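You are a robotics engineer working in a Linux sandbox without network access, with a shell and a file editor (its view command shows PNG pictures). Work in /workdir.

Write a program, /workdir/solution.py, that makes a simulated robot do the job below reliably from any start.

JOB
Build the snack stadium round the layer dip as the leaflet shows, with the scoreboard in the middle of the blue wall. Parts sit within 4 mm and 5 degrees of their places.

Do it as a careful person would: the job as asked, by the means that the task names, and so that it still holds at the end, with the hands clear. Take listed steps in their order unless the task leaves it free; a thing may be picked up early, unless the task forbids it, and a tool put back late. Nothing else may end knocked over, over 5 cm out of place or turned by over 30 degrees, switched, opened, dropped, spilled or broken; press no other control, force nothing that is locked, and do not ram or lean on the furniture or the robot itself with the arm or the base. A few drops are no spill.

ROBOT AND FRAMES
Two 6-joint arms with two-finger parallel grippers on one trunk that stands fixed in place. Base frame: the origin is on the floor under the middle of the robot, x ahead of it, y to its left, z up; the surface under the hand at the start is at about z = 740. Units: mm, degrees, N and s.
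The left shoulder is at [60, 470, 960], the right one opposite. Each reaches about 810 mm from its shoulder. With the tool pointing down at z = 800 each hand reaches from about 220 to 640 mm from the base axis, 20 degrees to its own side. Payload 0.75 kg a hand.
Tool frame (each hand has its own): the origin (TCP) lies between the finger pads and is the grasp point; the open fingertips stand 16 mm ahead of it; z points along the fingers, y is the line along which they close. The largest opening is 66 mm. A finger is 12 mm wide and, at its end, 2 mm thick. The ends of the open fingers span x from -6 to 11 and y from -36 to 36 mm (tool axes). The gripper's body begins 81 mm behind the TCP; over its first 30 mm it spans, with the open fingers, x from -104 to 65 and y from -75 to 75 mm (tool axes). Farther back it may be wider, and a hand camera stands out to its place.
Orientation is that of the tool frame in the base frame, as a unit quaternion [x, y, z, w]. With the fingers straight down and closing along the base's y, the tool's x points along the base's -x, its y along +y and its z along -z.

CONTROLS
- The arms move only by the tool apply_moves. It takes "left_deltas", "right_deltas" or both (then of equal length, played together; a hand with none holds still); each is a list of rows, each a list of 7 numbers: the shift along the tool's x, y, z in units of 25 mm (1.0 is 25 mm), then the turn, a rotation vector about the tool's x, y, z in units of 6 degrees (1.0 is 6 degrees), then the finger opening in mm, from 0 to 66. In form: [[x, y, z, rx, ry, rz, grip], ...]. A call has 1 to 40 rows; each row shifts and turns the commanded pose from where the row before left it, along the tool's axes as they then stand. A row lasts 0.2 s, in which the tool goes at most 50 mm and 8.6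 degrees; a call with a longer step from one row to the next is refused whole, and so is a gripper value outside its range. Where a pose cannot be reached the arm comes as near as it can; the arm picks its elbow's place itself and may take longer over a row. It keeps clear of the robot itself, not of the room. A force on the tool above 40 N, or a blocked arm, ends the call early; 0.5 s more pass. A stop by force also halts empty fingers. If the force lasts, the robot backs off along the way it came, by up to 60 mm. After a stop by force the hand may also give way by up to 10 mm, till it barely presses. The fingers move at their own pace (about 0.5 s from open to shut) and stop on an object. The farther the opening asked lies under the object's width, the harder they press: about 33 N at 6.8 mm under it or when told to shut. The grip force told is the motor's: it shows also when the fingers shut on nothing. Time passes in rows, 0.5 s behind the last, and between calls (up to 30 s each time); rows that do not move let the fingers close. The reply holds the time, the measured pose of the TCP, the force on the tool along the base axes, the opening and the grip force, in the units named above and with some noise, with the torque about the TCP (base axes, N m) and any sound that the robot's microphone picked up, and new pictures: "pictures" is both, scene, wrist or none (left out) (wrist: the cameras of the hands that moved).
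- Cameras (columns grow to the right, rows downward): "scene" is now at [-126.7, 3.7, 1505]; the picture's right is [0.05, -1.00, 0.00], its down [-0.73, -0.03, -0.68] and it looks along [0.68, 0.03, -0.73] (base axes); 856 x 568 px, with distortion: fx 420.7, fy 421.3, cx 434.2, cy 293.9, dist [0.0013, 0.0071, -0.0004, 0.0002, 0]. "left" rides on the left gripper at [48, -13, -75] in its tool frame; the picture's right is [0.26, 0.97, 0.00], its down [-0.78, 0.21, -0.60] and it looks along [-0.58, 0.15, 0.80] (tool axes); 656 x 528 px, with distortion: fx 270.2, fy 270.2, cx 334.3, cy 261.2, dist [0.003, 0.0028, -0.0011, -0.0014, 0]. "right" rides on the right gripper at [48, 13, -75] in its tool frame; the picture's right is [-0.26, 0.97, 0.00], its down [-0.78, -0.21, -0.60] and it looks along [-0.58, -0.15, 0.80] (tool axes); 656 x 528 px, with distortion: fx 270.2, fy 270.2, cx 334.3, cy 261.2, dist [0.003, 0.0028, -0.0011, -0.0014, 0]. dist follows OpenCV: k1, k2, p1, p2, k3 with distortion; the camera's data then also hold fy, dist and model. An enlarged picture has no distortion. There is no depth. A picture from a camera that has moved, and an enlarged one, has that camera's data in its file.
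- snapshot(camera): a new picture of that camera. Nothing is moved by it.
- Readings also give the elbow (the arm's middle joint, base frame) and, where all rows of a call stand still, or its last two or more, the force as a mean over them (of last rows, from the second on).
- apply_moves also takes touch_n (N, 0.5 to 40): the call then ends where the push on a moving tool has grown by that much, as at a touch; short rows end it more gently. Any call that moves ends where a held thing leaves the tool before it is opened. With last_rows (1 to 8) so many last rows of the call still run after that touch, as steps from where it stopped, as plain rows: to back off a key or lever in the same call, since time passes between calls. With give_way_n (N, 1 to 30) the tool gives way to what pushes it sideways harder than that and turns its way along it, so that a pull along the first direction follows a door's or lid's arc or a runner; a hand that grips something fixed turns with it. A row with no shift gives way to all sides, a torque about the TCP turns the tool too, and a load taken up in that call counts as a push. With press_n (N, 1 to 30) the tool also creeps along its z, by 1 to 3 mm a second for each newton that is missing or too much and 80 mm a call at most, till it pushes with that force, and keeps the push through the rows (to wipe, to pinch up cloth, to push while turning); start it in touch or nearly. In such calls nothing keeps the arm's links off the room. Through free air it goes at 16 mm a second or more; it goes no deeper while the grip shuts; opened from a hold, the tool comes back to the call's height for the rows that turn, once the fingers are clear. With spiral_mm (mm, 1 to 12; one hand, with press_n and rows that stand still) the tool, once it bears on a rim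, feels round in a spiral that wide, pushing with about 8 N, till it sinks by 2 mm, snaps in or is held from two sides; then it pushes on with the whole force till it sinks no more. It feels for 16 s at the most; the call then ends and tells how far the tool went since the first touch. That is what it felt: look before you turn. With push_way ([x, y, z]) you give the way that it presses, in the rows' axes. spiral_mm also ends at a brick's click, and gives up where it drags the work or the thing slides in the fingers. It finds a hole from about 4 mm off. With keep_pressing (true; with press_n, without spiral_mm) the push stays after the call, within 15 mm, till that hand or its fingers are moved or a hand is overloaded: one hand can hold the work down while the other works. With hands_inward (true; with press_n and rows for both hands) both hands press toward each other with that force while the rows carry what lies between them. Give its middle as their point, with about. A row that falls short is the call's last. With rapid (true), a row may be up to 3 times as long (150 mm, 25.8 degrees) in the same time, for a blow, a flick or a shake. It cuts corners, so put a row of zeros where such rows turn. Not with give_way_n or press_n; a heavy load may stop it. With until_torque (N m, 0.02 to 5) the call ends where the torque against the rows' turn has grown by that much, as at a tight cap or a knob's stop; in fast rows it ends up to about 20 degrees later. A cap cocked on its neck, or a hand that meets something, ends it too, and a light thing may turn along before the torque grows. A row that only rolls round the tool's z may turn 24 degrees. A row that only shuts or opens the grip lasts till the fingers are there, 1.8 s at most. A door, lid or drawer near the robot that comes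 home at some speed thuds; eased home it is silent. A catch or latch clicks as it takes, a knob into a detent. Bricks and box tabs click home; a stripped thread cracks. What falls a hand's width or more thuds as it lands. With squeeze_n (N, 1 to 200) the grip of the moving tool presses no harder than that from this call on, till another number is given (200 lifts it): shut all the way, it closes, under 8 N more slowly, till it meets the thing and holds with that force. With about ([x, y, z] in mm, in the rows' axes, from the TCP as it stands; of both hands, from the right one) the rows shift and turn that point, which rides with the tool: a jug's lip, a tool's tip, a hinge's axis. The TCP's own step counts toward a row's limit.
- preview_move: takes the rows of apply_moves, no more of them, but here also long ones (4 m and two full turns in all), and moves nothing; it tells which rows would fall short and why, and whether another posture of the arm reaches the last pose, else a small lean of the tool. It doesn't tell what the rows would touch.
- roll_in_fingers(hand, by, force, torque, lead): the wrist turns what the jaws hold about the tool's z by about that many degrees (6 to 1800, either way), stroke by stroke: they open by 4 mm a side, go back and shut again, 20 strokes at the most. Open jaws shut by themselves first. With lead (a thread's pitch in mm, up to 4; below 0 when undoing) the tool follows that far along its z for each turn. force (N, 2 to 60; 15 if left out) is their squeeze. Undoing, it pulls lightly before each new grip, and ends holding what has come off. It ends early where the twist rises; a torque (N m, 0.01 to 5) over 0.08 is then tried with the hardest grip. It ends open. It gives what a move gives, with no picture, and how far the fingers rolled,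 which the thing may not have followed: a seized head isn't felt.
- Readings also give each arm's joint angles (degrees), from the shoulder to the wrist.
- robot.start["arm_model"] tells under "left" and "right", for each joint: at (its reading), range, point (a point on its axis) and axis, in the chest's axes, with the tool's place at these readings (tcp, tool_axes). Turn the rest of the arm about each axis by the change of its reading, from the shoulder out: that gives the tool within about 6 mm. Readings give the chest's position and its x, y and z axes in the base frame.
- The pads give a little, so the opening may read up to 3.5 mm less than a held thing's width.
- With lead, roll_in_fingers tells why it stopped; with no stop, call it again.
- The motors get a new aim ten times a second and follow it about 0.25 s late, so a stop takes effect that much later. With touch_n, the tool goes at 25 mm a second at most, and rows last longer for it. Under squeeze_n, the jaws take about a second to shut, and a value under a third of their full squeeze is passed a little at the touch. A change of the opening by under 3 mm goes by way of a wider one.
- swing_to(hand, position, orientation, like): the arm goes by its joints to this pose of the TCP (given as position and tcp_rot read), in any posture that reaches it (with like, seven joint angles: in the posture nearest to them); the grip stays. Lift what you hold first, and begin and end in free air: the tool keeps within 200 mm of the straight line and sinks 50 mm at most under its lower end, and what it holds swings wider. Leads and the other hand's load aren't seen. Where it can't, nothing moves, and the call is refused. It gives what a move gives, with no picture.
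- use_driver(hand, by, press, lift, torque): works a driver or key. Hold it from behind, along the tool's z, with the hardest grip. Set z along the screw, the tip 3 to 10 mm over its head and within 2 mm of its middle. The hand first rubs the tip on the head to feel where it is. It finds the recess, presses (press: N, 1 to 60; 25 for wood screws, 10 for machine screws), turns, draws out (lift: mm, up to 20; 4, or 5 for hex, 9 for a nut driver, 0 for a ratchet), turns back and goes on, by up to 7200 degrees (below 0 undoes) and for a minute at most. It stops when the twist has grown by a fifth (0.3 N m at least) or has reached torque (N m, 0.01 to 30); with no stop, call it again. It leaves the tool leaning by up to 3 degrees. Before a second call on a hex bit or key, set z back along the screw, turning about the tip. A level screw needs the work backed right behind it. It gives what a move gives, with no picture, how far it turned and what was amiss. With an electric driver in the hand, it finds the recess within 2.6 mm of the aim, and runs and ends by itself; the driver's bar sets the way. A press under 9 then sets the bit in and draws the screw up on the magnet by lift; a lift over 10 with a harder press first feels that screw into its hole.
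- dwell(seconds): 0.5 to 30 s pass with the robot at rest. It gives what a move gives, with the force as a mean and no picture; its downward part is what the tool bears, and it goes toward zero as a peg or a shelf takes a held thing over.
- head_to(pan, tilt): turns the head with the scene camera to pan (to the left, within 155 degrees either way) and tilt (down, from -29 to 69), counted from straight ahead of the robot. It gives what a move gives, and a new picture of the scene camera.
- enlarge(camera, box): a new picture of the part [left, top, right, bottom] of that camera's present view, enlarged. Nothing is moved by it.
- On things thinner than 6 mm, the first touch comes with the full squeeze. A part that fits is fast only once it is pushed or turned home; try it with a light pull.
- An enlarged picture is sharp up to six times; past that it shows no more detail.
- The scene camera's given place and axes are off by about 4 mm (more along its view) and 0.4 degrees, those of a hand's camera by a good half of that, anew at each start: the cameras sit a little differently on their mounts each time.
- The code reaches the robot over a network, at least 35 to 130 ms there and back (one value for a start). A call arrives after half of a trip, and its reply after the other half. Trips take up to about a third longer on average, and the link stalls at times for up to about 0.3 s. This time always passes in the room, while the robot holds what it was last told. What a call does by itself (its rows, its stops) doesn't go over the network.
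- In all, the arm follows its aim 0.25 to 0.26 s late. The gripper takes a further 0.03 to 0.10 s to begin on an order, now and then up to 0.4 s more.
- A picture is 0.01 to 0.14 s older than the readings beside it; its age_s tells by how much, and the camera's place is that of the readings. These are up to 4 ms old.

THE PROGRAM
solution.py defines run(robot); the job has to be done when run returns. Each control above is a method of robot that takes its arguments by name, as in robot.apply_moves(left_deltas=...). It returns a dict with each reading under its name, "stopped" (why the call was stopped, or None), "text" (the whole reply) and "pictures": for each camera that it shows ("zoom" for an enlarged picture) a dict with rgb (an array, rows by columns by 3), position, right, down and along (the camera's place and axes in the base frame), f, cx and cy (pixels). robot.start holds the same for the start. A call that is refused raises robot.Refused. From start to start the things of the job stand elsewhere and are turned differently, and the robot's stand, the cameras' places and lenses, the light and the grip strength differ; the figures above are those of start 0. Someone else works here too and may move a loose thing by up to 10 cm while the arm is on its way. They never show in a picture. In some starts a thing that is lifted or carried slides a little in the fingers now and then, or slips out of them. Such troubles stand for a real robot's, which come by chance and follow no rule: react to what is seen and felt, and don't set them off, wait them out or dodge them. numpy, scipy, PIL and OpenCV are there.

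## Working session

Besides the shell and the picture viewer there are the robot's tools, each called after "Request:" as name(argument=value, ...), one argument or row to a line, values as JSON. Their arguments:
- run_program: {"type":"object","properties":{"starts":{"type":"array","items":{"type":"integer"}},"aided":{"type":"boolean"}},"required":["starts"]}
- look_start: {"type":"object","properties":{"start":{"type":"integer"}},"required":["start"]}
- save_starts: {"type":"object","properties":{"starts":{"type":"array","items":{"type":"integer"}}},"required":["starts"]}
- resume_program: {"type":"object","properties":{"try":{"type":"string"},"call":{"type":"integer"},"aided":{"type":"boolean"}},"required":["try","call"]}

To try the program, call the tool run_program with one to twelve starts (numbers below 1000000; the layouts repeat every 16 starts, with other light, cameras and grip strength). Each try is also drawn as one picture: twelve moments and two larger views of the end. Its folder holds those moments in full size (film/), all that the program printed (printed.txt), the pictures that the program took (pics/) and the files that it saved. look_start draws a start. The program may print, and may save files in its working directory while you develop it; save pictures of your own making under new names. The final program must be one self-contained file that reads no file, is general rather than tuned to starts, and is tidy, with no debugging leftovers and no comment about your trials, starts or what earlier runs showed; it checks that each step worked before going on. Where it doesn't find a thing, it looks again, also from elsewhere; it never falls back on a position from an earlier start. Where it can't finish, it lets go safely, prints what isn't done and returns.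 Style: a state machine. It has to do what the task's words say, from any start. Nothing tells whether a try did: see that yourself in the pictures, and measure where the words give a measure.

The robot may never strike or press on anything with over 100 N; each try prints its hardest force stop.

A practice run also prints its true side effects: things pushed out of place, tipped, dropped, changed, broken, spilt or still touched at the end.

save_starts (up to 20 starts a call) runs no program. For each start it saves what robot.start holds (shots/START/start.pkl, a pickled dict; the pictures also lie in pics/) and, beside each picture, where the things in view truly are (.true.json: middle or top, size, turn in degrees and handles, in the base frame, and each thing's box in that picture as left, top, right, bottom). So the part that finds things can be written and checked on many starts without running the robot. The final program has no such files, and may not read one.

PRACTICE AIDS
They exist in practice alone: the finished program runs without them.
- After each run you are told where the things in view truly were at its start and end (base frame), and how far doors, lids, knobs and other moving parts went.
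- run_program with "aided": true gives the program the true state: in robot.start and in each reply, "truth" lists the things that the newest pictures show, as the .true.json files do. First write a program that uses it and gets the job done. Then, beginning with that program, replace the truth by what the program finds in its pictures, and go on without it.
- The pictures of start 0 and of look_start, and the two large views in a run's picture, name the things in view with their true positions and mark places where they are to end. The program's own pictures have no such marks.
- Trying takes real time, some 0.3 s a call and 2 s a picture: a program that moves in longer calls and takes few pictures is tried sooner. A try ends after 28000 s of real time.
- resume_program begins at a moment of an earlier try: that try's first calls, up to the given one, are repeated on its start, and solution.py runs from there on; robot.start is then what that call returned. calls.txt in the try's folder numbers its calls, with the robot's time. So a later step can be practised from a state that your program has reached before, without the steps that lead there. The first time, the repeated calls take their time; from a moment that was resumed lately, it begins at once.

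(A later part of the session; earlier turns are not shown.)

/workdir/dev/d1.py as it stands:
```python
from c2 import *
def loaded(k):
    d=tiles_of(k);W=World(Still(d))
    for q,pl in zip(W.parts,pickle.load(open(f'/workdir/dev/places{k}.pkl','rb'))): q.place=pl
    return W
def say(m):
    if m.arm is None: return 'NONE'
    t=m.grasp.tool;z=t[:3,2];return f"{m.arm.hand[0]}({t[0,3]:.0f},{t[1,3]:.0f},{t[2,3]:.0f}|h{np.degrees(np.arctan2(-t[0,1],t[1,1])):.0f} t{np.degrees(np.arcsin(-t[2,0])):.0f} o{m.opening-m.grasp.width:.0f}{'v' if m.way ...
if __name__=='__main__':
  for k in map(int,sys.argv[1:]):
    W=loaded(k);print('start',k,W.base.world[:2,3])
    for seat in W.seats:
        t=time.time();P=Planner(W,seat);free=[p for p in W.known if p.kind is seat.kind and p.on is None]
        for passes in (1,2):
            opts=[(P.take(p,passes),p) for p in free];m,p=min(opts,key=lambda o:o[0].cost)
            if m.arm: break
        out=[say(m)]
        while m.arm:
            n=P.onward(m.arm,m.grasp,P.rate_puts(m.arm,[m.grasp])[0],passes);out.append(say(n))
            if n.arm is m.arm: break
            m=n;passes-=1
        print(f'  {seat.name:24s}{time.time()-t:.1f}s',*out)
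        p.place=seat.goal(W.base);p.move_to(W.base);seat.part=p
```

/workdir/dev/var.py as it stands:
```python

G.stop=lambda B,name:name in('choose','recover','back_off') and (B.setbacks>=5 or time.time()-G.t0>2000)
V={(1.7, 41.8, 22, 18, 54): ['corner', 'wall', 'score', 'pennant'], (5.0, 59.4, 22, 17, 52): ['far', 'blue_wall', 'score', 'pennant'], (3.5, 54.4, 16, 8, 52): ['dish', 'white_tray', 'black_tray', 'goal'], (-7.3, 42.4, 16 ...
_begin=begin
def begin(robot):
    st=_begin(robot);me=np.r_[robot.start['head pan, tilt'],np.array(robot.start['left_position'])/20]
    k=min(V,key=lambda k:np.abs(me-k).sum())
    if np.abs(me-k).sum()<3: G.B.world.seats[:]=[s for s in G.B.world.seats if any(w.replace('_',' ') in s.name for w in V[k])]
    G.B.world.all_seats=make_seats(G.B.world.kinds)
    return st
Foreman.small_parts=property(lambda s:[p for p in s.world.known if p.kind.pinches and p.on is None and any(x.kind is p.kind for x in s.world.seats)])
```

```bash
cd /workdir; cat src/p0*.py src/p1*.py src/p2*.py src/p3b*.py
```

```text
"""Builds the snack stadium with two arms, guided by the head and hand cameras."""

import copy
import itertools
from dataclasses import dataclass, field, replace
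from enum import Enum, auto

import cv2
import numpy as np
from scipy.optimize import least_squares
from scipy.spatial.transform import Rotation

# ---------------------------------------------------------------------------
# Poses: 4 x 4 matrices, millimetres
# ---------------------------------------------------------------------------

X, Y, Z = np.eye(3)
DEG = np.pi / 180


def unit(v):
    return v / np.maximum(np.linalg.norm(v, axis=-1, keepdims=True), 1e-12)


def rotation(vector):
    return cv2.Rodrigues(np.asarray(vector, float))[0]


def rotation_vector(matrix):
    skew = np.array([matrix[2, 1] - matrix[1, 2], matrix[0, 2] - matrix[2, 0], matrix[1, 0] - matrix[0, 1]]) / 2
    cosine = (np.trace(matrix[:3, :3]) - 1) / 2
    if cosine < -0.9:
        return Rotation.from_matrix(matrix[:3, :3]).as_rotvec()
    return unit(skew) * np.arctan2(np.linalg.norm(skew), cosine)


def pose(place=(0, 0, 0), turn=None):
    result = np.eye(4)
    result[:3, 3] = place
    if turn is not None:
        result[:3, :3] = turn
    return result


def upright(x=0.0, y=0.0, z=0.0, yaw=0.0):
    return pose((x, y, z), rotation(Z * yaw * DEG))


def inverse(t):
    return np.linalg.inv(t)


def carry(t, points):
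    return np.asarray(points, float) @ t[:3, :3].T + t[:3, 3]


def nudged(t, twist):
    """Shift a pose and turn it about its own origin, both in its parent's axes."""
    return pose(t[:3, 3] + twist[:3], rotation(twist[3:]) @ t[:3, :3])


def shifted(t, shift):
    """A pose moved by a shift, or an array of poses for an array of shifts."""
    result = np.broadcast_to(t, np.shape(shift)[:-1] + (4, 4)).copy()
    result[..., :3, 3] += shift
    return result


def twist_between(a, b):
    return np.r_[b[:3, 3] - a[:3, 3], rotation_vector(b[:3, :3] @ a[:3, :3].T)]


def gap_between(a, b):
    """Distance in mm and angle in degrees from one pose to another."""
    twist = twist_between(a, b)
    return np.linalg.norm(twist[:3]), np.linalg.norm(twist[3:]) / DEG


def yaw_of(t):
    return np.arctan2(t[1, 0], t[0, 0]) / DEG


def lean_of(t):
    return np.arccos(np.clip(t[2, 2], -1, 1)) / DEG


def wrapped(angle, period=360.0):
    return (angle + period / 2) % period - period / 2


def spread(shift=(0, 0, 0), turn=(0, 0, 0)):
    """Columns that span a pose's uncertainty, from deviations in mm and degrees."""
    sigma = np.r_[np.broadcast_to(shift, 3), np.broadcast_to(turn, 3) * DEG]
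    return np.diag(sigma)[:, sigma > 0]


# ---------------------------------------------------------------------------
# Shapes: boxes that hide and collide, and sample points on the edges to be seen
# ---------------------------------------------------------------------------

def box(x, y, z, at=(0, 0)):
    """A box from its half sizes in x and y and its range in z."""
    return np.array([[at[0] - x, at[1] - y, z[0]], [at[0] + x, at[1] + y, z[1]]], float)


def inside(boxes, points):
    if not len(boxes):
        return np.zeros(len(points), bool)
    points = points[:, None]
    return ((points > boxes[:, 0]) & (points < boxes[:, 1])).all(2).any(1)


def without(block, hole):
    """The boxes that remain of a box when another is cut out of it."""
    if (hole[1] <= block[0]).any() or (hole[0] >= block[1]).any():
        return [block]
    pieces, rest = [], block.copy()
    for axis in (2, 1, 0):
        for side in (0, 1):
            if rest[0, axis] < hole[side, axis] < rest[1, axis]:
                piece = rest.copy()
                piece[1 - side, axis] = rest[side, axis] = hole[side, axis]
                pieces.append(piece)
    return pieces


class Shape:
    """Each edge sample has a point, a direction, the normals of its two faces and a radius.

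    A badge is a point with a colour that tells the shape from others like it."""

    def __init__(self, colour, blocks=(), holes=(), radius=0.0, corner=0.0, step=2.5, keep=None):
        self.step = step
        self.colour = colour
        self.badge = None
        boxes = list(blocks)
        for hole in holes:
            boxes = [piece for block in boxes for piece in without(block, hole)]
        self.boxes = self.solid = np.array(boxes).reshape(-1, 2, 3)
        self.point, self.along, self.first, self.second = np.zeros((4, 0, 3))
        self.radius, self.kind, self.paint = np.zeros(0), np.zeros(0, int), np.zeros(0, int)
        for block in [*blocks, *holes]:
            for axis in range(3):
                self._add_box_edges(block, axis, radius, corner, keep)

    def _add_box_edges(self, block, axis, radius, corner, keep):
        one, two = [a for a in range(3) if a != axis]
        radius, trim = (corner, radius) if axis == 2 else (radius, corner)
        for i, j in itertools.product((0, 1), repeat=2):
            ends = block.copy()
            ends[:, one], ends[:, two] = block[i, one], block[j, two]
            ends[:, axis] += (trim, -trim)
            points = self._points_between(*ends)
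            signs = list(itertools.product((-1, 1), repeat=2))
            normals = [(s * np.eye(3)[one], t * np.eye(3)[two]) for s, t in signs]
            filled = np.array([inside(self.boxes, points - 0.05 * (a + b)) for a, b in normals])
            for full, (a, b) in zip(filled, normals):
                chosen = full & (filled.sum(0) == 1)
                if keep is not None:
                    chosen &= keep(points, axis)
                self._append(points[chosen], np.eye(3)[axis], a, b, radius, CORNER, self.colour)

    def _points_between(self, a, b):
        count = max(1, round(np.linalg.norm(b - a) / self.step) - 1)
        return a + (b - a) * np.linspace(0, 1, count + 2)[1:-1, None]

    def _append(self, points, along, first, second, radius, kind, colour):
        ones = np.ones(len(points), int)
        self.point = np.vstack([self.point, points - radius * (first + second)])
        self.along = np.vstack([self.along, np.outer(ones, along)])
        self.first = np.vstack([self.first, np.outer(ones, first)])
        self.second = np.vstack([self.second, np.outer(ones, second)])
        self.radius = np.r_[self.radius, ones * radius]
        self.kind = np.r_[self.kind, ones * kind]
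        self.paint = np.r_[self.paint, ones * list(COLOURS).index(colour)]

    def add_edge(self, a, b, first, second, radius=0.0, kind=None, colour=None):
        a, b = np.array(a, float), np.array(b, float)
        self._append(self._points_between(a, b), unit(b - a), first, second, radius,
                     CORNER if kind is None else kind, colour or self.colour)

    def add_rod(self, a, b, radius, colour=None):
        for start, end in ((a, b), (b, a)):
            self.add_edge(start, end, np.zeros(3), np.zeros(3), radius, ROD, colour)
        ends = np.array([a, b], float)
        margin = radius * (1 - np.abs(unit(ends[1] - ends[0])))
        self.boxes = np.vstack([self.boxes, [[ends.min(0) - 0.7 * margin, ends.max(0) + 0.7 * margin]]])
        self.solid = np.vstack([self.solid, [[ends.min(0) - margin, ends.max(0) + margin]]])

    def add_ring(self, z, radius, at=(0, 0), face=1, inward=False):
        """The rim of a round end that faces up or down, or of a round hole."""
        for angle in np.arange(12) * np.pi / 6:
            out = np.array([np.cos(angle), np.sin(angle), 0])
            self._append((out * radius + (*at, z))[None], np.cross(Z, out), face * Z,
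                         -out if inward else out, 0.0, BRINK if inward else CORNER, self.colour)

    def add_outline(self, corners, normal, colour=None, kind=None):
        """The border of a flat patch whose corners run anticlockwise round its normal."""
        corners = np.array(corners, float)
        for a, b in zip(corners, np.roll(corners, -1, 0)):
            self.add_edge(a, b, normal, unit(np.cross(b - a, normal)),
                          kind=PATCH if kind is None else kind, colour=colour)

    @property
    def bounds(self):
        return np.array([self.solid[:, 0].min(0), self.solid[:, 1].max(0)])

    @property
    def corners(self):
        return np.array(list(itertools.product(*self.bounds.T)))


# Kinds of edges: between two faces, the same where only one face shows, along a round bar, round a flat patch, round a hollow.
CORNER, HORIZON, ROD, PATCH, BRINK = range(5)

# Colours after white balance: log(red / green), log(blue / green), their tolerances,
# and the range of brightness against the table's white.
COLOURS = {
    "bamboo": (0.24, -0.50, 0.10, 0.16, 0.25, 1.6),
    "walnut": (0.31, -0.36, 0.10, 0.14, 0.10, 1.2),
    "teak": (0.33, -0.42, 0.10, 0.14, 0.15, 1.4),
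    "red": (1.05, -0.14, 0.35, 0.20, 0.10, 1.3),
    "blue": (-0.35, 0.60, 0.22, 0.26, 0.08, 1.3),
    "white": (0.0, 0.0, 0.08, 0.10, 0.40, 3.0),
    "black": (0.0, 0.0, 0.14, 0.16, 0.0, 0.42),
    "yellow": (0.24, -1.35, 0.14, 0.40, 0.25, 1.8),
    "orange": (0.70, -0.86, 0.18, 0.32, 0.20, 1.6),
    "green": (-0.20, -0.65, 0.12, 0.35, 0.20, 1.8),
    "cream": (0.0, 0.0, 0.14, 0.22, 0.40, 3.0),
}

BASE_TOP = 21.0
FLOOR = 9.0
POST_AT = (163.0, 120.0)
GOAL_AT = 90.0
SIDE_TRAY_AT = 84.0
END_TRAY_AT = 127.0


def base_shape():
    hollows = [(76, 46, 0, 0)]
    for s in (-1, 1):
        hollows += [(96, 24, 0, s * SIDE_TRAY_AT), (24, 51, s * END_TRAY_AT, 0),
                    (6.6, 6.6, s * GOAL_AT, 0)]
        hollows += [(13.6, 13.6, s * POST_AT[0], t * POST_AT[1]) for t in (-1, 1)]
    shape = Shape("bamboo", [box(185, 142, (0, BASE_TOP))],
                  [box(x, y, (FLOOR, 30), at) for x, y, *at in hollows],
                  step=4.0, keep=lambda points, axis: (np.abs(points[:, :2]) > (184, 141)).any(1)
                  & (points[:, 2] > 1))
    for x, y, u, v in hollows:
        shape.step = 2.0 if x < 20 else 4.0
        shape.add_outline([(u - x, v - y, BASE_TOP), (u - x, v + y, BASE_TOP),
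                           (u + x, v + y, BASE_TOP), (u + x, v - y, BASE_TOP)], Z, kind=BRINK)
    return shape


def dish_shape():
    shape = Shape("green", [box(70.4, 40.5, (2, 33.7))], keep=lambda points, axis: False)
    for s in (-1, 1):
        near, far = sorted((s * 54.3, s * 70.1))
        shape.add_outline([(near, -39, 33.8), (far, -39, 33.8), (far, 39, 33.8), (near, 39, 33.8)], Z, "red")
        shape.add_edge((-52, s * 40.5, 33.7), (52, s * 40.5, 33.7), Z, s * Y, kind=HORIZON)
        for height, way, colour in ((24.6, -1, "green"), (15.9, 1, "cream")):
            shape.add_edge((-66, s * 40.5, height), (66, s * 40.5, height), s * Y, way * Z, kind=PATCH, colour=colour)
            shape.add_edge((s * 70.4, -36, height), (s * 70.4, 36, height), s * X, way * Z, kind=PATCH, colour=colour)
    shape.step = 6.0
    for x in np.arange(-3, 4) * 17.0:
        shape.add_rod((x, -37, 33.8), (x, 37, 33.8), 1.05, colour="cream")
    shape.solid = np.array(without(box(75, 45, (0, 42)), box(70, 40, (34, 50)))
                           + [box(2.5, 20, (42, 60), (s * 72.5, 0)) for s in (-1, 1)])
    return shape


def tray_shape(colour, half, filling=None):
    shape = Shape(colour, [box(half, 23, (0, 40.4))], radius=1.0, corner=4.0)
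    shape.badge = filling and ((0, 0, 41), filling)
    for axis, s in itertools.product((X, Y), (-1, 1)):
        inner, along = np.array([half - 1.6, 21.4, 0]), X + Y - axis
        middle, run = s * axis * inner + 40.4 * Z, along * (inner - 3)
        shape.add_edge(middle - run, middle + run, Z, -s * axis, kind=HORIZON)
    return shape


def goal_shape():
    shape = Shape("yellow", [box(5.9, 5.9, (0, 32))], step=1.5)
    shape.add_rod((0, 0, 32), (0, 0, 75), 4.0)
    shape.add_rod((0, -25, 77.7), (0, 25, 77.7), 3.0)
    for s in (-1, 1):
        shape.add_rod((0, s * 28.2, 81), (0, s * 28.2, 124.7), 3.0)
        shape.add_ring(124.7, 3.0, at=(0, s * 28.2))
    return shape


def post_shape():
    corners = list(itertools.product((-8.45, 8.45), repeat=2))
    shape = Shape("walnut", [box(13, 13, (0, 12)), box(7, 7, (12, 79))] + [box(4.55, 4.55, (12, 81), at) for at in corners],
                  step=1.5, keep=lambda points, axis: (axis == 2) | (points[:, 2] < 80))
    for x, y in corners:
        for axis, s in itertools.product((X, Y), (-1, 1)):
            middle, run = (x, y, 84) + s * 3.3 * axis, 3.3 * (X + Y - axis)
            shape.add_edge(middle - run, middle + run, Z, s * axis, kind=HORIZON)
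    shape.add_ring(79, 2.9, inward=True)
    shape.solid = np.array([box(13, 13, (0, 84))])
    return shape


def wall_shape(colour, half):
    return Shape(colour, [box(half, 3, (0, 64.5))])


def board_shape():
    return Shape("black", [box(42, 9, (0, 51))], [box(50, 4, (-1, 14))], step=1.5)


def pennant_shape():
    shape = Shape("walnut", step=1.5)
    shape.add_rod((0, 0, 0), (0, 0, 95), 2.5)
    shape.add_ring(95, 2.5)
    shape.add_ring(0, 2.5, face=-1)
    for z, way in ((68.0, -1), (93.0, 1)):
        root, tip = np.array([3, 0, z]), np.array([45.5, 0, 80.5 + way * 0.5])
        for s in (-1, 1):
            shape.add_edge(root + s * Y, tip + s * Y, s * Y, way * unit(np.cross(tip - root, Y)), kind=HORIZON, colour="orange")
    shape.solid = np.array([box(2.5, 2.5, (0, 95))]
                           + [box(7, 1, (68 + 4 * k, 93 - 4 * k), (9.5 + 14 * k, 0)) for k in range(3)])
    shape.badge = ((16, 0, 80.5), "orange")
    return shape



def holder_shape():
    shape = Shape("teak", [box(135, 16, (0, 24))], step=4.0)
    shape.solid = np.array([box(135, 4.5, (0, 24), (0, s * 11.5)) for s in (-1, 1)])
    return shape


def leaflet_shape():
    shape = Shape("white", step=8.0)
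    top, normal = np.array([0, 162, 255]), unit(np.array([0, -255, 162]))
    shape.add_outline([(-212, 0, 2), (212, 0, 2), top + (212, 0, 2), top + (-212, 0, 2)], normal)
    for x in (-203, -101.5, 0, 101.5, 203):
        shape.add_rod((x, 0, 2) + 0.04 * top, (x, 0, 2) + 0.88 * top, 0.0, "cream")
    shape.boxes = np.array([box(212, 1, (0, 1))])
    shape.solid = np.array([box(214, 110 - 13.5 * k, (0, 43 * k + 43), (0, 110 + 13.5 * k)) for k in range(6)])
    return shape


# ---------------------------------------------------------------------------
# Search: find a shape anywhere on the table
# ---------------------------------------------------------------------------

TABLE = 740.0
TABLE_AREA = np.array([[230.0, -700.0], [850.0, 740.0]])


def badge_shown(picture, shape, place):
    """How clearly a picture shows the shape's badge, from 0 to 1."""
    if not shape.badge:
        return 1.0
    point, colour = shape.badge
    patch = picture.sample(picture.pixels(carry(place, point)) + np.mgrid[-4:5, -4:5].T)
    return min(1.0, 4 * (likeness(patch, np.array(COLOURS[colour])) > 0.6).mean())


class Finder:
    """Maps of a picture's edges, by their direction and the colour on their inner side."""

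    CELL, WAYS, ZONE, STRIDE = 3, 16, 210.0, 5.0

    def __init__(self, picture):
        self.picture = picture
        image = cv2.GaussianBlur(picture.image, (0, 0), 0.7)
        dx, dy = (cv2.Sobel(image, cv2.CV_32F, *order, scale=0.25) for order in ((1, 0), (0, 1)))
        xx, yy, xy = (cv2.transform(a, np.ones((1, 3))) for a in (dx * dx, dy * dy, dx * dy))
        contrast = np.sqrt(xx + yy) / (image.max(2) + 40)
        rows, columns = np.nonzero((contrast > 0.05) & (contrast > 0.6 * cv2.dilate(contrast, np.ones((3, 3)))))
        angle = 0.5 * np.arctan2(2 * xy, xx - yy)[rows, columns]
        self.angle = np.r_[angle, angle + np.pi]
        self.strength = np.tile(1 / (1 + (0.05 / contrast[rows, columns]) ** 2), 2)
        self.pixels = np.tile(np.column_stack([columns, rows]), (2, 1))
        step = np.rint(2.2 * np.column_stack([np.cos(self.angle), np.sin(self.angle)])).astype(int)
        self.inner, self.outer = (picture.image[tuple(np.clip(self.pixels + s * step, 0, picture.size - 1).T[::-1])]
                                  for s in (-1, 1))
        self.size = picture.size // self.CELL + 1
        self.maps = np.zeros((len(PALETTE), self.WAYS, *self.size[::-1]), np.uint8)

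    def prepare(self, paint):
        if self.maps[paint].any():
            return
        merit = self.strength * likeness(self.inner, PALETTE[paint]) * (1 - 0.4 * likeness(self.outer, PALETTE[paint]))
        order = np.argsort(merit)[-np.count_nonzero(merit > 0.05) - 1:]
        columns, rows = (self.pixels[order] // self.CELL).T
        for lead in (0.25, 0.75):
            layer = np.zeros_like(self.maps[paint])
            way = np.floor(self.angle[order] * self.WAYS / (2 * np.pi) + lead).astype(int) % self.WAYS
            layer[way, rows, columns] = 255 * merit[order]
            self.maps[paint] = np.maximum(self.maps[paint], layer)
        for layer in self.maps[paint]:
            layer[:] = np.maximum(layer, 0.85 * cv2.dilate(layer, np.ones((3, 3))))

    def guesses(self, shape, rest, period, most, area=TABLE_AREA):
        """The likeliest poses of a shape that rests in one way, best first."""
        for paint in set(shape.paint):
            self.prepare(paint)
        size = np.ptp(carry(rest, shape.corners)[:, :2], axis=0).max()
        yaws = np.linspace(0, period, int(period / np.clip(700 / size, 2.5, 15)), endpoint=False)
        steps = np.arange(-self.ZONE / 2, self.ZONE / 2, self.STRIDE)
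        shifts = np.array([(x, y, 0) for x in steps for y in steps], np.float32)
        into, found = inverse(self.picture.camera.world), []
        for x, y in itertools.product(*(np.arange(low + self.ZONE / 2, high + self.ZONE / 2, self.ZONE) for low, high in area.T)):
            for yaw in yaws:
                place = upright(x, y, TABLE, yaw) @ rest
                sight = Sight(self.picture, shape, Frame(place), most=50)
                sight.lay_out([])
                if sight.count < 15:
                    continue
                points = carry(into, sight.points).astype(np.float32).T[..., None] \
                    + (into[:3, :3] @ shifts.T).astype(np.float32)[:, None]
                columns, rows = (np.clip((points[k] / points[2] * float(self.picture.focal[k]) + float(self.picture.centre[k]))
                                         / self.CELL, 0, self.size[k] - 1).astype(np.int32) for k in (0, 1))
                ways = np.rint(np.arctan2(*sight.normal.T[::-1]) * self.WAYS / (2 * np.pi)).astype(int) % self.WAYS
                layers = (shape.paint[sight.index] * self.WAYS + ways) * self.size[1]
                scores = self.maps.ravel()[(layers[:, None] + rows) * self.size[0] + columns].mean(0) / 255
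                if scores.max() < 0.015:
                    break
                grid = scores.reshape(len(steps), -1)
                for k in np.flatnonzero((grid == cv2.dilate(grid, np.ones((7, 7)))) & (grid > 0.15)):
                    found.append((scores[k], shifted(place, shifts[k]), yaw))
        kept = []
        for score, place, yaw in sorted(found, key=lambda entry: -entry[0]):
            if len(kept) == most:
                break
            known = any(np.linalg.norm(place[:2, 3] - other[:2, 3]) < 14 and abs(wrapped(yaw - turn, period)) < 25
                        for _, other, turn in kept)
            if not known and badge_shown(self.picture, shape, place) > 0:
                kept.append((score, place, yaw))
        return [place for _, place, _ in kept]
```

```bash
cd /workdir; cat src/p3_*.py; cat dev/log.py dev/mkv.py dev/fake.py
```

```text
# ---------------------------------------------------------------------------
# Vision: fit the poses of known shapes, and of cameras, to the edges in pictures
# ---------------------------------------------------------------------------

class Frame:
    """A pose in its parent, free to move within the spread of its prior."""

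    def __init__(self, prior, freedom=None, parent=None):
        self.prior, self.parent = prior, parent
        self.freedom = np.zeros((6, 0)) if freedom is None else freedom
        self.value = np.zeros(self.freedom.shape[1])
        self.covariance = self.freedom @ self.freedom.T

    @property
    def local(self):
        return nudged(self.prior, self.freedom @ self.value)

    @property
    def world(self):
        return self.local if self.parent is None else self.parent.world @ self.local

    @property
    def chain(self):
        return [self] + ([] if self.parent is None else self.parent.chain)


class Picture:
    def __init__(self, data, white=None):
        self.rgb = np.asarray(data["rgb"])
        self.focal = np.array([data["f"], data.get("fy") or data["f"]], float)
        self.centre = np.array([data["cx"], data["cy"]], float) - PIXEL_CENTRE
        self.lens = np.zeros(5) if data.get("dist") is None else np.asarray(data["dist"], float)
        axes = np.column_stack([data["right"], data["down"], data["along"]])
        self.told = pose(data["position"], Rotation.from_matrix(axes).as_matrix())
        self.size = np.array(self.rgb.shape[1::-1])
        self.white = white_of(self.rgb) if white is None else white
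        self.image = self.rgb.astype(np.float32) * (170 / self.white).astype(np.float32)
        self.clear_to = np.full(self.rgb.shape[:2], np.inf, np.float32)
        self.camera, self.arm, self.covers = Frame(self.told), None, []

    def project(self, points):
        """Pixels of points that are given in the camera's frame."""
        flat = np.clip(points[..., :2] / np.maximum(points[..., 2:], 1.0), -3, 3)
        k1, k2, p1, p2, k3 = self.lens
        x, y = flat[..., 0], flat[..., 1]
        r = np.minimum(x * x + y * y, 4.0)
        gain = 1 + r * (k1 + r * (k2 + r * k3))
        bent = np.stack([x * gain + 2 * p1 * x * y + p2 * (r + 2 * x * x),
                         y * gain + 2 * p2 * x * y + p1 * (r + 2 * y * y)], -1)
        return bent * self.focal + self.centre

    def pixels(self, points):
        return self.project(carry(inverse(self.camera.world), points))

    def box_round(self, points, zoom, margin=14):
        """The corners of a box of the picture's shape that shows some points, enlarged that much at most."""
        pixels = self.pixels(points)
        half = self.size * np.clip((np.ptp(pixels, axis=0) / 2 + margin) / self.size, 0.5 / zoom, 0.5).max()
        middle = np.clip((pixels.min(0) + pixels.max(0)) / 2, half, self.size - half)
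        return middle - half, middle + half

    def on_plane(self, pixels, height):
        """Where the rays through pixels meet a level plane."""
        pixels = np.asarray(pixels, float)
        rays = np.concatenate([(pixels - self.centre) / self.focal, np.ones_like(pixels[..., :1])], -1)
        rays[..., :2] -= (self.project(rays * 100) - pixels) / self.focal
        eye = self.camera.world
        rays = rays @ eye[:3, :3].T
        return eye[:3, 3] + rays * (height - eye[2, 3]) / np.minimum(rays[..., 2:], -1e-3)

    def hide(self, pieces, margin, side=np.min):
        """Note how far the view is clear: to the near or the far side of convex pieces, each given by its corners."""
        depth = np.full_like(self.clear_to, np.inf)
        pieces = [carry(inverse(self.camera.world), corners) for corners in pieces]
        for points in sorted(pieces, key=lambda points: -side(points[:, 2])):
            front, back = points[points[:, 2] >= 4, None], points[points[:, 2] < 4]
            if len(front):
                cuts = front + (back - front) * (4 - front[..., 2:]) / (back - front)[..., 2:]
                points = np.vstack([front[:, 0], cuts.reshape(-1, 3)])
                pixels = np.clip(points[:, :2] / points[:, 2:] * self.focal + self.centre, -3e4, 3e4)
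                cv2.fillConvexPoly(depth, cv2.convexHull(np.rint(pixels).astype(np.int32)), side(points[:, 2]))
        size = 2 * int(margin) + 1
        self.clear_to = np.minimum(self.clear_to, cv2.erode(depth, np.ones((size, size), np.uint8)))

    def shows(self, pixels, depth, margin=3):
        within = ((pixels >= margin) & (pixels < self.size - 1 - margin)).all(-1)
        index = np.clip(np.rint(pixels).astype(int), 0, self.size - 1)
        return within & (self.clear_to[index[..., 1], index[..., 0]] > depth)

    def sample(self, pixels):
        pixels = pixels.astype(np.float32)
        return cv2.remap(self.image, pixels[..., 0], pixels[..., 1], cv2.INTER_LINEAR,
                         borderMode=cv2.BORDER_REPLICATE)


PIXEL_CENTRE = 0.5
SHAPE_DOUBT = 0.2
PALETTE = np.array(list(COLOURS.values()))


def white_of(rgb):
    """The colour of the table and the tiles: the commonest light grey of a picture."""
    pixels = rgb[::4, ::4].reshape(-1, 3).astype(float) + 1
    pixels = pixels[pixels.sum(1) > 0.6 * np.percentile(pixels.sum(1), 90)]
    tint = np.log(pixels[:, ::2] / pixels[:, 1:2])
    centre = np.array([0.04, -0.08])
    for reach in (0.25, 0.12, 0.06):
        near = np.linalg.norm(tint - centre, axis=1) < reach
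        if near.sum() < 50:
            break
        centre = np.median(tint[near], 0)
    return np.exp([centre[0], 0, centre[1]]) * np.median(pixels[near if near.any() else ~near, 1])


def likeness(colours, paint):
    """How much balanced colours look like paints (rows of the palette), from 0 to 1."""
    logs = np.log(colours + 8.0)
    red = (logs[..., 0] - logs[..., 1] - paint[..., 0]) / paint[..., 2]
    blue = (logs[..., 2] - logs[..., 1] - paint[..., 1]) / paint[..., 3]
    light = colours.max(-1) / 170
    beyond = np.maximum(paint[..., 4] / np.maximum(light, 1e-3), light / paint[..., 5])
    beyond = np.maximum(beyond - 1, 0) / 0.2
    return np.exp(-0.5 * ((red ** 2 + blue ** 2) / 2 + beyond ** 2))


def blocked(eye, points, solids):
    """Whether the line from the eye to each point passes through one of (boxes, pose)."""
    result = np.zeros(len(points), bool)
    for boxes, place in solids:
        into = inverse(place)
        origin = carry(into, eye)
        rays = carry(into, points) - origin
        rays = np.where(np.abs(rays) < 1e-9, 1e-9, rays)
        outer = np.array([[boxes[:, 0].min(0), boxes[:, 1].max(0)]])
        near = np.flatnonzero(~result & pierced(origin, rays, outer))
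        if len(near):
            result[near] = pierced(origin, rays[near], boxes)
    return result


def pierced(origin, rays, boxes):
    low = (boxes[:, 0] + 0.15 - origin) / rays[:, None]
    high = (boxes[:, 1] - 0.15 - origin) / rays[:, None]
    enter, leave = np.minimum(low, high).max(2), np.maximum(low, high).min(2)
    end = 1 - 1.0 / np.linalg.norm(rays, axis=1)[:, None]
    return ((enter < leave) & (leave > 0) & (enter < end)).any(1)


class Sight:
    """One shape, at the pose of a frame, as one picture should show it."""

    def __init__(self, picture, shape, frame, covers=(), weight=1.0, most=260):
        self.picture, self.shape, self.frame, self.covers = picture, shape, frame, covers
        self.weight, self.most = weight, most
        self.count = 0
        self.agreement = 0.0

    def lay_out(self, solids):
        """Pick the samples that are in view, with their pixels and outward normals."""
        shape, picture, place = self.shape, self.picture, self.frame.world
        camera = picture.camera.world
        towards = unit(carry(inverse(place), camera[:3, 3]) - shape.point)
        facing = np.array([(shape.first * towards).sum(1), (shape.second * towards).sum(1)])
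        corner = shape.kind <= HORIZON
        crease = corner & (facing > 0.06).all(0)
        seen = np.where(corner, crease | (facing[0] * facing[1] < 0), (shape.kind == ROD) | (facing[0] > 0.1))
        seen &= ~(crease & ((shape.radius > 1.6) | (shape.kind == HORIZON)))
        out = unit(np.cross(shape.along, towards))
        lead = np.where((corner & ~crease)[:, None], shape.first + shape.second, shape.second)
        out *= np.where((out * lead).sum(1) < 0, -1, 1)[:, None]
        bulge = np.where(crease[:, None], (shape.first + shape.second) * 0.7071, out)
        points = carry(place, shape.point + bulge * shape.radius[:, None])
        local = carry(inverse(camera), points)
        pixels = picture.project(local)
        seen &= (local[:, 2] > 25) & picture.shows(pixels, local[:, 2]) & (np.abs((shape.along * towards).sum(1)) < 0.985)
        index = np.flatnonzero(seen)
        index = index[~blocked(camera[:3, 3], points[index], [*solids, *self.covers, *picture.covers, (shape.boxes, place)])]
        if len(index) > self.most:
            index = index[np.linspace(0, len(index) - 1, self.most).astype(int)]
        self.index, self.count = index, len(index)
        self.points, self.pixels, self.crease = points[index], pixels[index], crease[index]
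        self.depth = local[index, 2:]
        steps = [(picture.project(local[index] + 0.1 * camera[axis, :3]) - self.pixels) / 0.1
                 for axis in range(3)]
        motion = np.stack(steps, -1)
        tangent = np.einsum("nij,nj->ni", motion, shape.along[index] @ place[:3, :3].T)
        self.reach = np.clip(np.linalg.norm(tangent, axis=1) * 1.2, 1.0, 4.0)
        self.tangent = unit(tangent)
        normal = self.tangent[:, ::-1] * (1, -1)
        outward = np.einsum("nij,nj->ni", motion, out[index] @ place[:3, :3].T)
        self.normal = normal * np.where((normal * outward).sum(1) < 0, -1, 1)[:, None]
        self.gradient = np.einsum("ni,nij->nj", self.normal, motion)
        self.blur = np.hypot(1, SHAPE_DOUBT * np.linalg.norm(self.gradient, axis=1))[:, None]

    def jacobian(self, frames):
        """How the samples move along their normals with the free values of the frames."""
        blocks = []
        for frame in frames:
            sign = (frame in self.frame.chain) - (frame in self.picture.camera.chain)
            axes = np.eye(3) if frame.parent is None else frame.parent.world[:3, :3]
            moment = np.cross(self.points - frame.world[:3, 3], self.gradient)
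            blocks.append(sign * np.hstack([self.gradient @ axes, moment @ axes]) @ frame.freedom)
        return np.hstack(blocks) if blocks else np.zeros((self.count, 0))

    def find_edges(self, width, most=4):
        """The likeliest edges along each sample's normal: their offsets and merits."""
        picture = self.picture
        steps = np.arange(-width - 4, width + 5)
        line = self.pixels[:, None] + steps[:, None] * self.normal[:, None]
        aside = (self.tangent * self.reach[:, None])[:, None]
        profile = sum(picture.sample(line + k * aside) for k in np.linspace(-1, 1, 5)) / 5
        slope = np.linalg.norm(profile[:, 2:] - profile[:, :-2], axis=2)
        before, here, after = slope[:, 2:-4], slope[:, 3:-3], slope[:, 4:-2]
        peak = (here > before) & (here >= after)
        offset = steps[4:-4] + 0.5 * (before - after) / np.minimum(before + after - 2 * here, -1e-6)
        inner, outer = profile[:, 2:-6], profile[:, 6:-2]
        contrast = here / (np.maximum(inner.max(2), outer.max(2)) + 40)
        merit = peak * contrast ** 2 / (contrast ** 2 + 0.05 ** 2) * picture.shows(line[:, 4:-4], self.depth, 1)
        paint = PALETTE[self.shape.paint[self.index]][:, None]
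        within, beyond = likeness(inner, paint), likeness(outer, paint)
        brink = (self.shape.kind[self.index] == BRINK)[:, None]
        darker = outer.sum(2) < inner.sum(2)
        merit *= within * np.where(self.crease[:, None], 0.7 * beyond,
                                   np.where(brink, darker, 1 - 0.4 * beyond))
        best = np.argsort(-merit * (1 - 0.2 * np.abs(steps[4:-4]) / width), axis=1)[:, :most]
        return np.take_along_axis(offset, best, 1), np.take_along_axis(merit, best, 1)


def fit(sights, solids=(), search=True, rounds=3):
    """Move the free frames until the sights agree with their pictures.

    Solids are (shape, frame) pairs that may hide an edge."""
    frames = [f for s in sights for f in s.frame.chain + s.picture.camera.chain if len(f.value)]
    frames = list(dict.fromkeys(frames))
    ends = np.cumsum([len(f.value) for f in frames])
    for turn in range(rounds):
        wide = search and turn == 0
        for sight in sights:
            sight.lay_out([(s.boxes, f.world) for s, f in solids if f is not sight.frame])
        live = [s for s in sights if s.count]
        if not live or not frames:
            break
        jacobian = np.vstack([s.jacobian(frames) for s in live])
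        width = np.percentile(np.linalg.norm(jacobian, axis=1), 80) * 3 if wide else 4
        width = int(np.clip(width, 4, 70))
        found = [s.find_edges(width, 6 if width > 12 else 3) for s in live]
        offsets, merits = (np.vstack(part) for part in zip(*found))
        weights = np.concatenate([np.full(s.count, s.weight) for s in live])
        value = np.concatenate([f.value for f in frames])
        blur = np.vstack([s.blur for s in live])
        offsets, jacobian = (offsets + (jacobian @ value)[:, None]) / blur, jacobian / blur
        if width > 5:
            value = best_guess(jacobian, offsets, merits * weights[:, None], width)
        value, covariance, support = polish(jacobian, offsets, merits, weights, value)
        for frame, end in zip(frames, ends):
            own = slice(end - len(frame.value), end)
            frame.value = value[own]
            frame.covariance = frame.freedom @ covariance[own, own] @ frame.freedom.T
        for sight, share in zip(live, np.split(support, np.cumsum([s.count for s in live])[:-1])):
            sight.support, sight.agreement = share, share.mean()


def best_guess(jacobian, offsets, merits, width, count=160):
    """Let guesses from all over the prior slide onto edges, and return the best."""
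    every = max(1, len(jacobian) // 220)
    jacobian, offsets, merits = (a[::every].astype(np.float32) for a in (jacobian, offsets, merits))
    size = jacobian.shape[1]
    guesses = np.random.default_rng(0).normal(size=(count, size)).astype(np.float32) * 1.2
    guesses[:count // 4] *= 0.4
    guesses[0] = 0
    outer = (jacobian[:, :, None] * jacobian[:, None]).reshape(len(jacobian), -1)
    for stage, sigma in enumerate(np.geomspace(max(width / 6, 2.0), 1.2, 9).tolist()):
        miss = offsets - (guesses @ jacobian.T)[..., None]
        share = merits * np.exp(-0.5 * (miss / sigma) ** 2)
        score = share.max(2).sum(1) - 0.5 * (guesses ** 2).sum(1)
        if stage in (4, 6):
            kept = np.argsort(-score)[:len(guesses) // 2]
            guesses, miss, share, score = guesses[kept], miss[kept], share[kept], score[kept]
        share /= (share.sum(2, keepdims=True) + 0.15) * sigma ** 2 * 4
        normal = (share.sum(2) @ outer).reshape(-1, size, size) + np.eye(size, dtype=np.float32)
        pull = (share * miss).sum(2) @ jacobian - guesses
        guesses = guesses + np.linalg.solve(normal, pull[..., None])[..., 0]
    return guesses[np.argmax(score)].astype(float)


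def polish(jacobian, offsets, merits, weights, value):
    """Robust least squares on the nearest edges: values, their covariance, each sample's support."""
    for sigma in (1.8, 1.4, 1.1, 0.9, 0.8, 0.7):
        miss = offsets - (jacobian @ value)[:, None]
        share = merits * np.exp(-0.5 * (miss / sigma) ** 2)
        share *= weights[:, None] / (share.sum(1, keepdims=True) + 0.15)
        normal = (jacobian.T * share.sum(1)) @ jacobian + np.eye(len(value))
        value = value + np.linalg.solve(normal, (share * miss).sum(1) @ jacobian - value)
    support = (np.minimum(merits * 4, 1) * np.exp(-0.5 * (miss / 1.2) ** 2)).max(1)
    return value, np.linalg.inv(normal), support




# ---- development only ----
import pickle,traceback,time,builtins,os
np.set_printoptions(precision=1,suppress=True,linewidth=220)
D6=np.array([1,1,1,57.3,57.3,57.3])
LOG=open('log.txt','w',buffering=1)
def log(*a): builtins.print(*a,file=LOG)
def print(*a):
    log('>>>',*a)
    if not str(a[0]).endswith('placed'): builtins.print(f'[{G.calls} L{G.n}]',*a)
class G: calls=0;n=0;B=None;looks=[];sends=[];picno={};t0=time.time();state=None;stop=None
class Counting:
    def __init__(s,r): s._r=r;s.start=r.start;s.Refused=r.Refused
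    def __getattr__(s,n):
        f=getattr(s._r,n)
        def g(**k):
            G.calls+=1;r=f(**k);G.last=r if "time" in r else G.last
            for p in r.get('pictures',{}).values(): G.picno[id(p['rgb'])]=G.calls
            return r
        return g
def say(m):
    if m.arm is None: return 'NONE'
    t=m.grasp.tool;return f"{m.arm.hand[0]}({t[0,3]:.0f},{t[1,3]:.0f},{t[2,3]:.0f}|h{np.degrees(np.arctan2(-t[0,1],t[1,1])):.0f} t{np.degrees(np.arcsin(-t[2,0])):.0f} o{m.opening-m.grasp.width:.0f}{'v' if m.way[2]>.999 else 'z'}){m.cost:.1f}"+(' pinch' if m.grasp.squared else '')
def drawn(pic,sights):
    im=pic.rgb.copy()
    for s in sights:
        if s.picture is pic and s.count:
            for p,w in zip(s.pixels,getattr(s,'support',np.zeros(s.count))): cv2.circle(im,(int(p[0]*16),int(p[1]*16)),14,(0,255,0) if w>0.5 else (255,0,255),-1,cv2.LINE_AA,4)
    return im
def state_of(B):
    W=B.world;T=W.parts+W.arms;ix=lambda t:None if t is None else T.index(t)
    return dict(parts=[(p.place,ix(p.on),p.rise,p.shifts) for p in W.parts],holds=[(p.anchor,p.grasp and vars(p.grasp)|dict(squared=None)) for p in W.parts],names=[s.name for s in W.seats],seats=[ix(s.part) for s in W.seats],
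        arms=[{k:copy.deepcopy(getattr(a,k)) for k in('q','aim','errors','stand','grip','load','width','learned','white','synced')} for a in W.arms],
        head=W.overview and (W.overview.camera.world,W.overview.white),prepared=B.foreman.prepared,calls=G.calls)
def restore(B,S):
    W=B.world;T=W.parts+W.arms
    for p,(pl,on,rise,sh) in zip(W.parts,S['parts']): p.place,p.on,p.rise,p.shifts=pl,None if on is None else T[on],rise,sh
    for s,i in zip(W.seats,S['seats']): s.part=None if i is None else T[i]
    for a,d in zip(W.arms,S['arms']):
        a.assume(d['errors'])
        for k,v in d.items(): setattr(a,k,v)
    B.foreman.prepared=S['prepared']
_pinit=Picture.__init__
def pinit(s,data,white=None): _pinit(s,data,white);s.no=G.picno.get(id(data['rgb']));s.data={k:v for k,v in data.items() if k!='rgb'}
Picture.__init__=pinit
_look=World.look
def look(s,*a,**k): G.seen=_look(s,*a,**k);G.tries=getattr(G,'tries',0)+1;return G.seen
World.look=look
_confirm=World.confirm
def confirm(s,pictures,doubts,*a,**k):
    G.n+=1;G.tries=0;T=s.parts+s.arms;before={t:(t.world if t in s.arms else t.place) for t in doubts};t0=time.time()
    G.looks.append(dict(n=G.n,state=G.state,S=state_of(G.B),doubts=[(T.index(t),d) for t,d in doubts.items()],pics=[(p.no,p.arm and p.arm.hand,p.data) for p in pictures]))
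    try: return _confirm(s,pictures,doubts,*a,**k)
    finally:
        im=np.hstack([cv2.resize(drawn(p,s.sights),None,fx=528/p.rgb.shape[0],fy=528/p.rgb.shape[0],interpolation=cv2.INTER_AREA)[:528] for p in pictures])
        cv2.imwrite(f'L{G.n:03d}.jpg',im[...,::-1],[1,88])
        out=[]
        for t in doubts:
            if t in s.arms: out.append(f'{t.hand[0]}{twist_between(before[t],t.world)[:3]}w{t.width}'+''.join(f'c{twist_between(t.linkage.forward(t.q)@t.mount,p.told)[:3]}' for p in pictures if p.arm is t))
            else:
                sg=[g for g in s.sights if g.shape is t.shape and (t.on in s.arms or np.abs(g.frame.prior-before[t]).max()<1e-6)]
                out.append(f"{t.name[:9]} {'/'.join(f'{g.agreement:.2f}x{g.count}' for g in sg)} {twist_between(before[t],t.place)*D6}")
        e=G.B.errand;mf=''
        if e and e.turn is not None and G.state in('CARRY','ALIGN','PECK','BACK_OFF','PUSH','RELEASE'): mf=f'ERR{twist_between(np.eye(4),inverse(G.B.goal)@e.part.world)*D6} '+aimed()
        log(f'    L{G.n} x{G.tries} {time.time()-t0:.1f}s',' | '.join(out),mf)
World.confirm=confirm
_send=Arm.send
def send(s,aims):
    q0=s.q.copy()
    try: _send(s,aims)
    finally: G.sends.append((G.calls,G.state,s.hand,np.array(aims),q0,s.q.copy(),s.load,s.reply['time'],s.reply[s.hand+'_wrist_force'],s.learned.copy()))
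Arm.send=send
_follow=Arm.follow
def follow(s,path,learn=True):
    _follow(s,path,learn)
    log(f'      {s.hand[0]} n{len(path)} miss',twist_between(s.pose_at(path[-1]),s.world)*D6,'F',s.reply[s.hand+'_wrist_force'],aimed())
def aimed():
    B=G.B
    return f'h{B.heights.max()-B.errand.seat.rim:.1f} a{B.aiming.miss:.2f}' if G.state in('ALIGN','PECK','PUSH','BACK_OFF') else ''
_shake=Arm.shake
def shake(s,change):
    q=s.q+change;_shake(s,change);d=(s.q-q)/DEG
    log(f'      {s.hand[0]} n0 S',' '.join(f"{'W_ERPT'[j] if change[j] else 'wserpt'[j]}{d[j]:.2f}".replace('0.','.') for j in range(6) if change[j] or abs(d[j])>.06),aimed())
Arm.shake=shake
Arm.follow=follow
_cal=Arm.calibrate
def cal(s,views): r=_cal(s,views);log('cal',s.hand,r);return r
Arm.calibrate=cal
def save():
    pickle.dump(dict(looks=G.looks,sends=G.sends,start=G.B.robot.start,states=G.states),open('log.pkl','wb'))
G.states={}
def traced(name):
    old=getattr(Builder,name)
    def new(s):
        G.state=name.upper();t=time.process_time()
        if name=='choose': G.states[G.calls]=state_of(s);save()
        log(f'  {G.state} call {G.calls} t{G.last["time"] if G.calls else 0:.0f} real {time.time()-G.t0:.0f}')
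        if G.stop and G.stop(s,name): return State.DONE
        r=old(s);e=s.errand
        if name=='choose' and r is State.APPROACH: log(f'ERRAND {e.part.name}{e.part.world[:2,3].round()}->{e.seat.name if e.seat else "drag" if e.end is not None else "aside"} cpu{time.process_time()-t:.0f}',say(e.move))
        if name=='route': log('   route',say(e.move),e.move.place[:3,3])
        if name in('survey','search'): log('   lost',[p.name for p in s.world.lost])
        return r
    setattr(Builder,name,new)
for st in State:
    if st is not State.DONE: traced(st.name.lower())
def begin(robot):
    G.B=Builder(Counting(robot));return State.SURVEY
def run(robot):
    try:
        st=begin(robot);G.B.run(st)
    except Exception: builtins.print(traceback.format_exc()[-300:]);log(traceback.format_exc())
    save();builtins.print('seats',sum(s.part is not None for s in G.B.world.seats),'calls',G.calls,'real',round(time.time()-G.t0))
"""mkv.py seconds start:seatwords,... : write var.py that keeps only some seats"""
import sys,pickle
V={}
for a in sys.argv[2:]:
    k,w=a.split(':');V[tuple(pickle.load(open(f'/workdir/shots/{k}/start.pkl','rb'))['head pan, tilt'])+tuple(round(x/20) for x in pickle.load(open(f'/workdir/shots/{k}/start.pkl','rb'))['left_position'])]=w.split(',')
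open('/workdir/dev/var.py','w').write(f'''
G.stop=lambda B,name:name in('choose','recover','back_off') and (B.setbacks>=5 or time.time()-G.t0>{sys.argv[1]})
V={V}
_begin=begin
def begin(robot):
    st=_begin(robot);me=np.r_[robot.start['head pan, tilt'],np.array(robot.start['left_position'])/20]
    k=min(V,key=lambda k:np.abs(me-k).sum())
    if np.abs(me-k).sum()<3: G.B.world.seats[:]=[s for s in G.B.world.seats if any(w.replace('_',' ') in s.name for w in V[k])]
    G.B.world.all_seats=make_seats(G.B.world.kinds)
    return st
Foreman.small_parts=property(lambda s:[p for p in s.world.known if p.kind.pinches and p.on is None and any(x.kind is p.kind for x in s.world.seats)])
''')
import lib
from d1 import *
import traceback
class Fake:
    class Refused(Exception): pass
    def __init__(s,k):
        s.d=tiles_of(k);s.start=s.d['start'];s.K={h:Linkage(s.start,h) for h in('left','right')};s.q={h:s.K[h].read(s.start,h) for h in s.K};s.w={h:66. for h in s.K};s.t=0;s.i=0;s.calls=0;s.pics=0;s.worst={}
    def reply(s,pics={}):
        r=dict(s.start,stopped=None,time=s.t,pictures=pics);s.calls+=1
        for h,k in s.K.items():
            T=k.forward(s.q[h]);r[h+'_position']=T[:3,3].tolist();r[h+'_tcp_rot']=Rotation.from_matrix(T[:3,:3]).as_quat().tolist()
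            r[h+'_joint angles']=np.insert(s.q[h]*k.sign/DEG,2,0).tolist();r[h+'_gripper_width']=s.w[h]
        return r
    def head_to(s,**k): return s.reply(s.d['head']['pictures'])
    def enlarge(s,**k): s.i+=1;s.pics+=1;return s.reply({'zoom':s.d['tiles'][(s.i-1)%6]})
    def swing_to(s,hand,position,orientation,like): s.q[hand]=s.K[hand].angles(like);s.t+=2;return s.reply()
    def apply_moves(s,pictures='none',left_deltas=None,right_deltas=None,**o):
        W=s.B.world
        for a,rows in zip(W.arms,(left_deltas,right_deltas)):
            if rows is None: continue
            h=a.hand;assert 1<=len(rows)<=40;T=s.K[h].forward(s.q[h]);qs=[]
            for r in rows:
                assert np.linalg.norm(r[:3])*25<=50 and np.linalg.norm(r[3:6])*6<=8.6
                T=T@pose(np.array(r[:3])*25,rotation(np.array(r[3:6])*6*DEG));qs.append(s.K[h].solve(T))
            g=rows[-1][6]
            if g>0: s.w[h]=g
            elif s.w[h]!=getattr(s,'shut'+h,None) or W.cargo(a) is None and s.B.state.name=='GRASP':
                gr=s.B.errand.move.grasp;s.w[h]=(gr.squared or gr).width-.8;setattr(s,'shut'+h,s.w[h])
            s.q[h]=qs[-1];s.t+=.6+.2*len(rows);assert np.isfinite(qs).all()
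            lim=s.K[h].limits;qs=np.array(qs)
            if (qs<lim[:,0]).any() or (qs>lim[:,1]).any(): print('   !! LIMIT',h,s.B.state.name,qs.min(0)/DEG,qs.max(0)/DEG)
            tools=np.array([s.K[h].forward(q) for q in qs]);c=W.cargo(a);e=s.B.errand
            for o in W.known+[W.other(a)]:
                if o is c or (e and o is e.part and g==0): continue
                S=Solids(o.solids() if o in W.arms else [(o.shape.solid,o.world)])
                gap=S.gap(hand_boxes(s.w[h],a.side),tools).min()
                cg=S.gap(c.shape.solid,tools@c.place).min() if c and s.B.state.name not in('PUSH','PECK','SET_DOWN','LIFT','TAKE_OVER') else 9
                if min(gap,cg)<1: print(f'   !! near {s.B.state.name} {h} {getattr(o,"name","arm")} hand {gap:.1f} cargo {cg:.1f}')
            if c and c.kind.level:
                ln=max(lean_of(t@c.place) for t in tools)
                if ln>3: print('   !! lean',ln)
        return s.reply()
Arm.band=lambda s,q:np.zeros((2,6))
def _look(s,pictures,doubts,anchors=(),rounds=3):
    return {p:Seen(1,100) for p in doubts if p not in s.arms}
World.look=_look
def _hp(s,a): s.robot.pics+=1
World.hand_picture=World.scene_picture=_hp
World.close_up=lambda s,*a:None
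World.locate_camera=lambda s,a:[0]
Arm.calibrate=lambda s,v:None
def _find_base(s,f):
    for q,pl in zip(s.parts,pickle.load(open(f'/workdir/dev/places{s.robot.k}.pkl','rb'))): q.place=pl
World.find_base=_find_base;World.level_head=World.find_lost=lambda s,f:None
class Finder:
    def __init__(s,p): s.picture=p
lib.Finder=Finder
def traced(name):
    old=getattr(Builder,name)
    def new(s):
        s.state=State[name.upper()];t=time.time();r=old(s);t=time.time()-t;e=s.errand
        if name=='choose' and r is State.APPROACH: print(f'\n  {s.robot.t:4.0f} {e.part.name}{e.part.world[:2,3].round()}->{e.seat.name if e.seat else "drag%s"%(twist_between(e.part.world,e.end)*[1,1,1,57,57,57])[[0,1,5]].round() if e.end is not None else "aside"} [{t:.0f}s]',say(e.move),'pinch' if e.move.grasp.squared else '',end=' ')
        if name=='route': print(f'[{t:.0f}s]',say(e.move),(e.move.place[:2,3].round(),round(yaw_of(e.move.place))) if not e.seat.depth else '',end=' ')
        if name=='inspect' or (name=='choose' and UPTO and e.seat and UPTO in e.seat.name): return State.DONE
        return r
    setattr(Builder,name,new)
for st in State:
    if st is not State.DONE: traced(st.name.lower())
_p=print
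def print(*a,**k):
    if not str(a[0]).endswith('placed'): _p(*a,**k,flush=True)
import os,builtins
UPTO=os.environ.get('UPTO')
Builder.release.__globals__['print']=print
for c in Builder.release.__closure__:
    if callable(c.cell_contents): c.cell_contents.__globals__['print']=print
if __name__=='__main__':
  for k in map(int,sys.argv[1:]):
    R=Fake(k);R.k=k;R.B=B=Builder(R);t=time.time();print('start',k,end='')
    try: B.run()
    except Exception: traceback.print_exc()
    print(f'\n== {k} sim {R.t:.0f} calls {R.calls} pics {R.pics} cpu {time.time()-t:.0f}')
```

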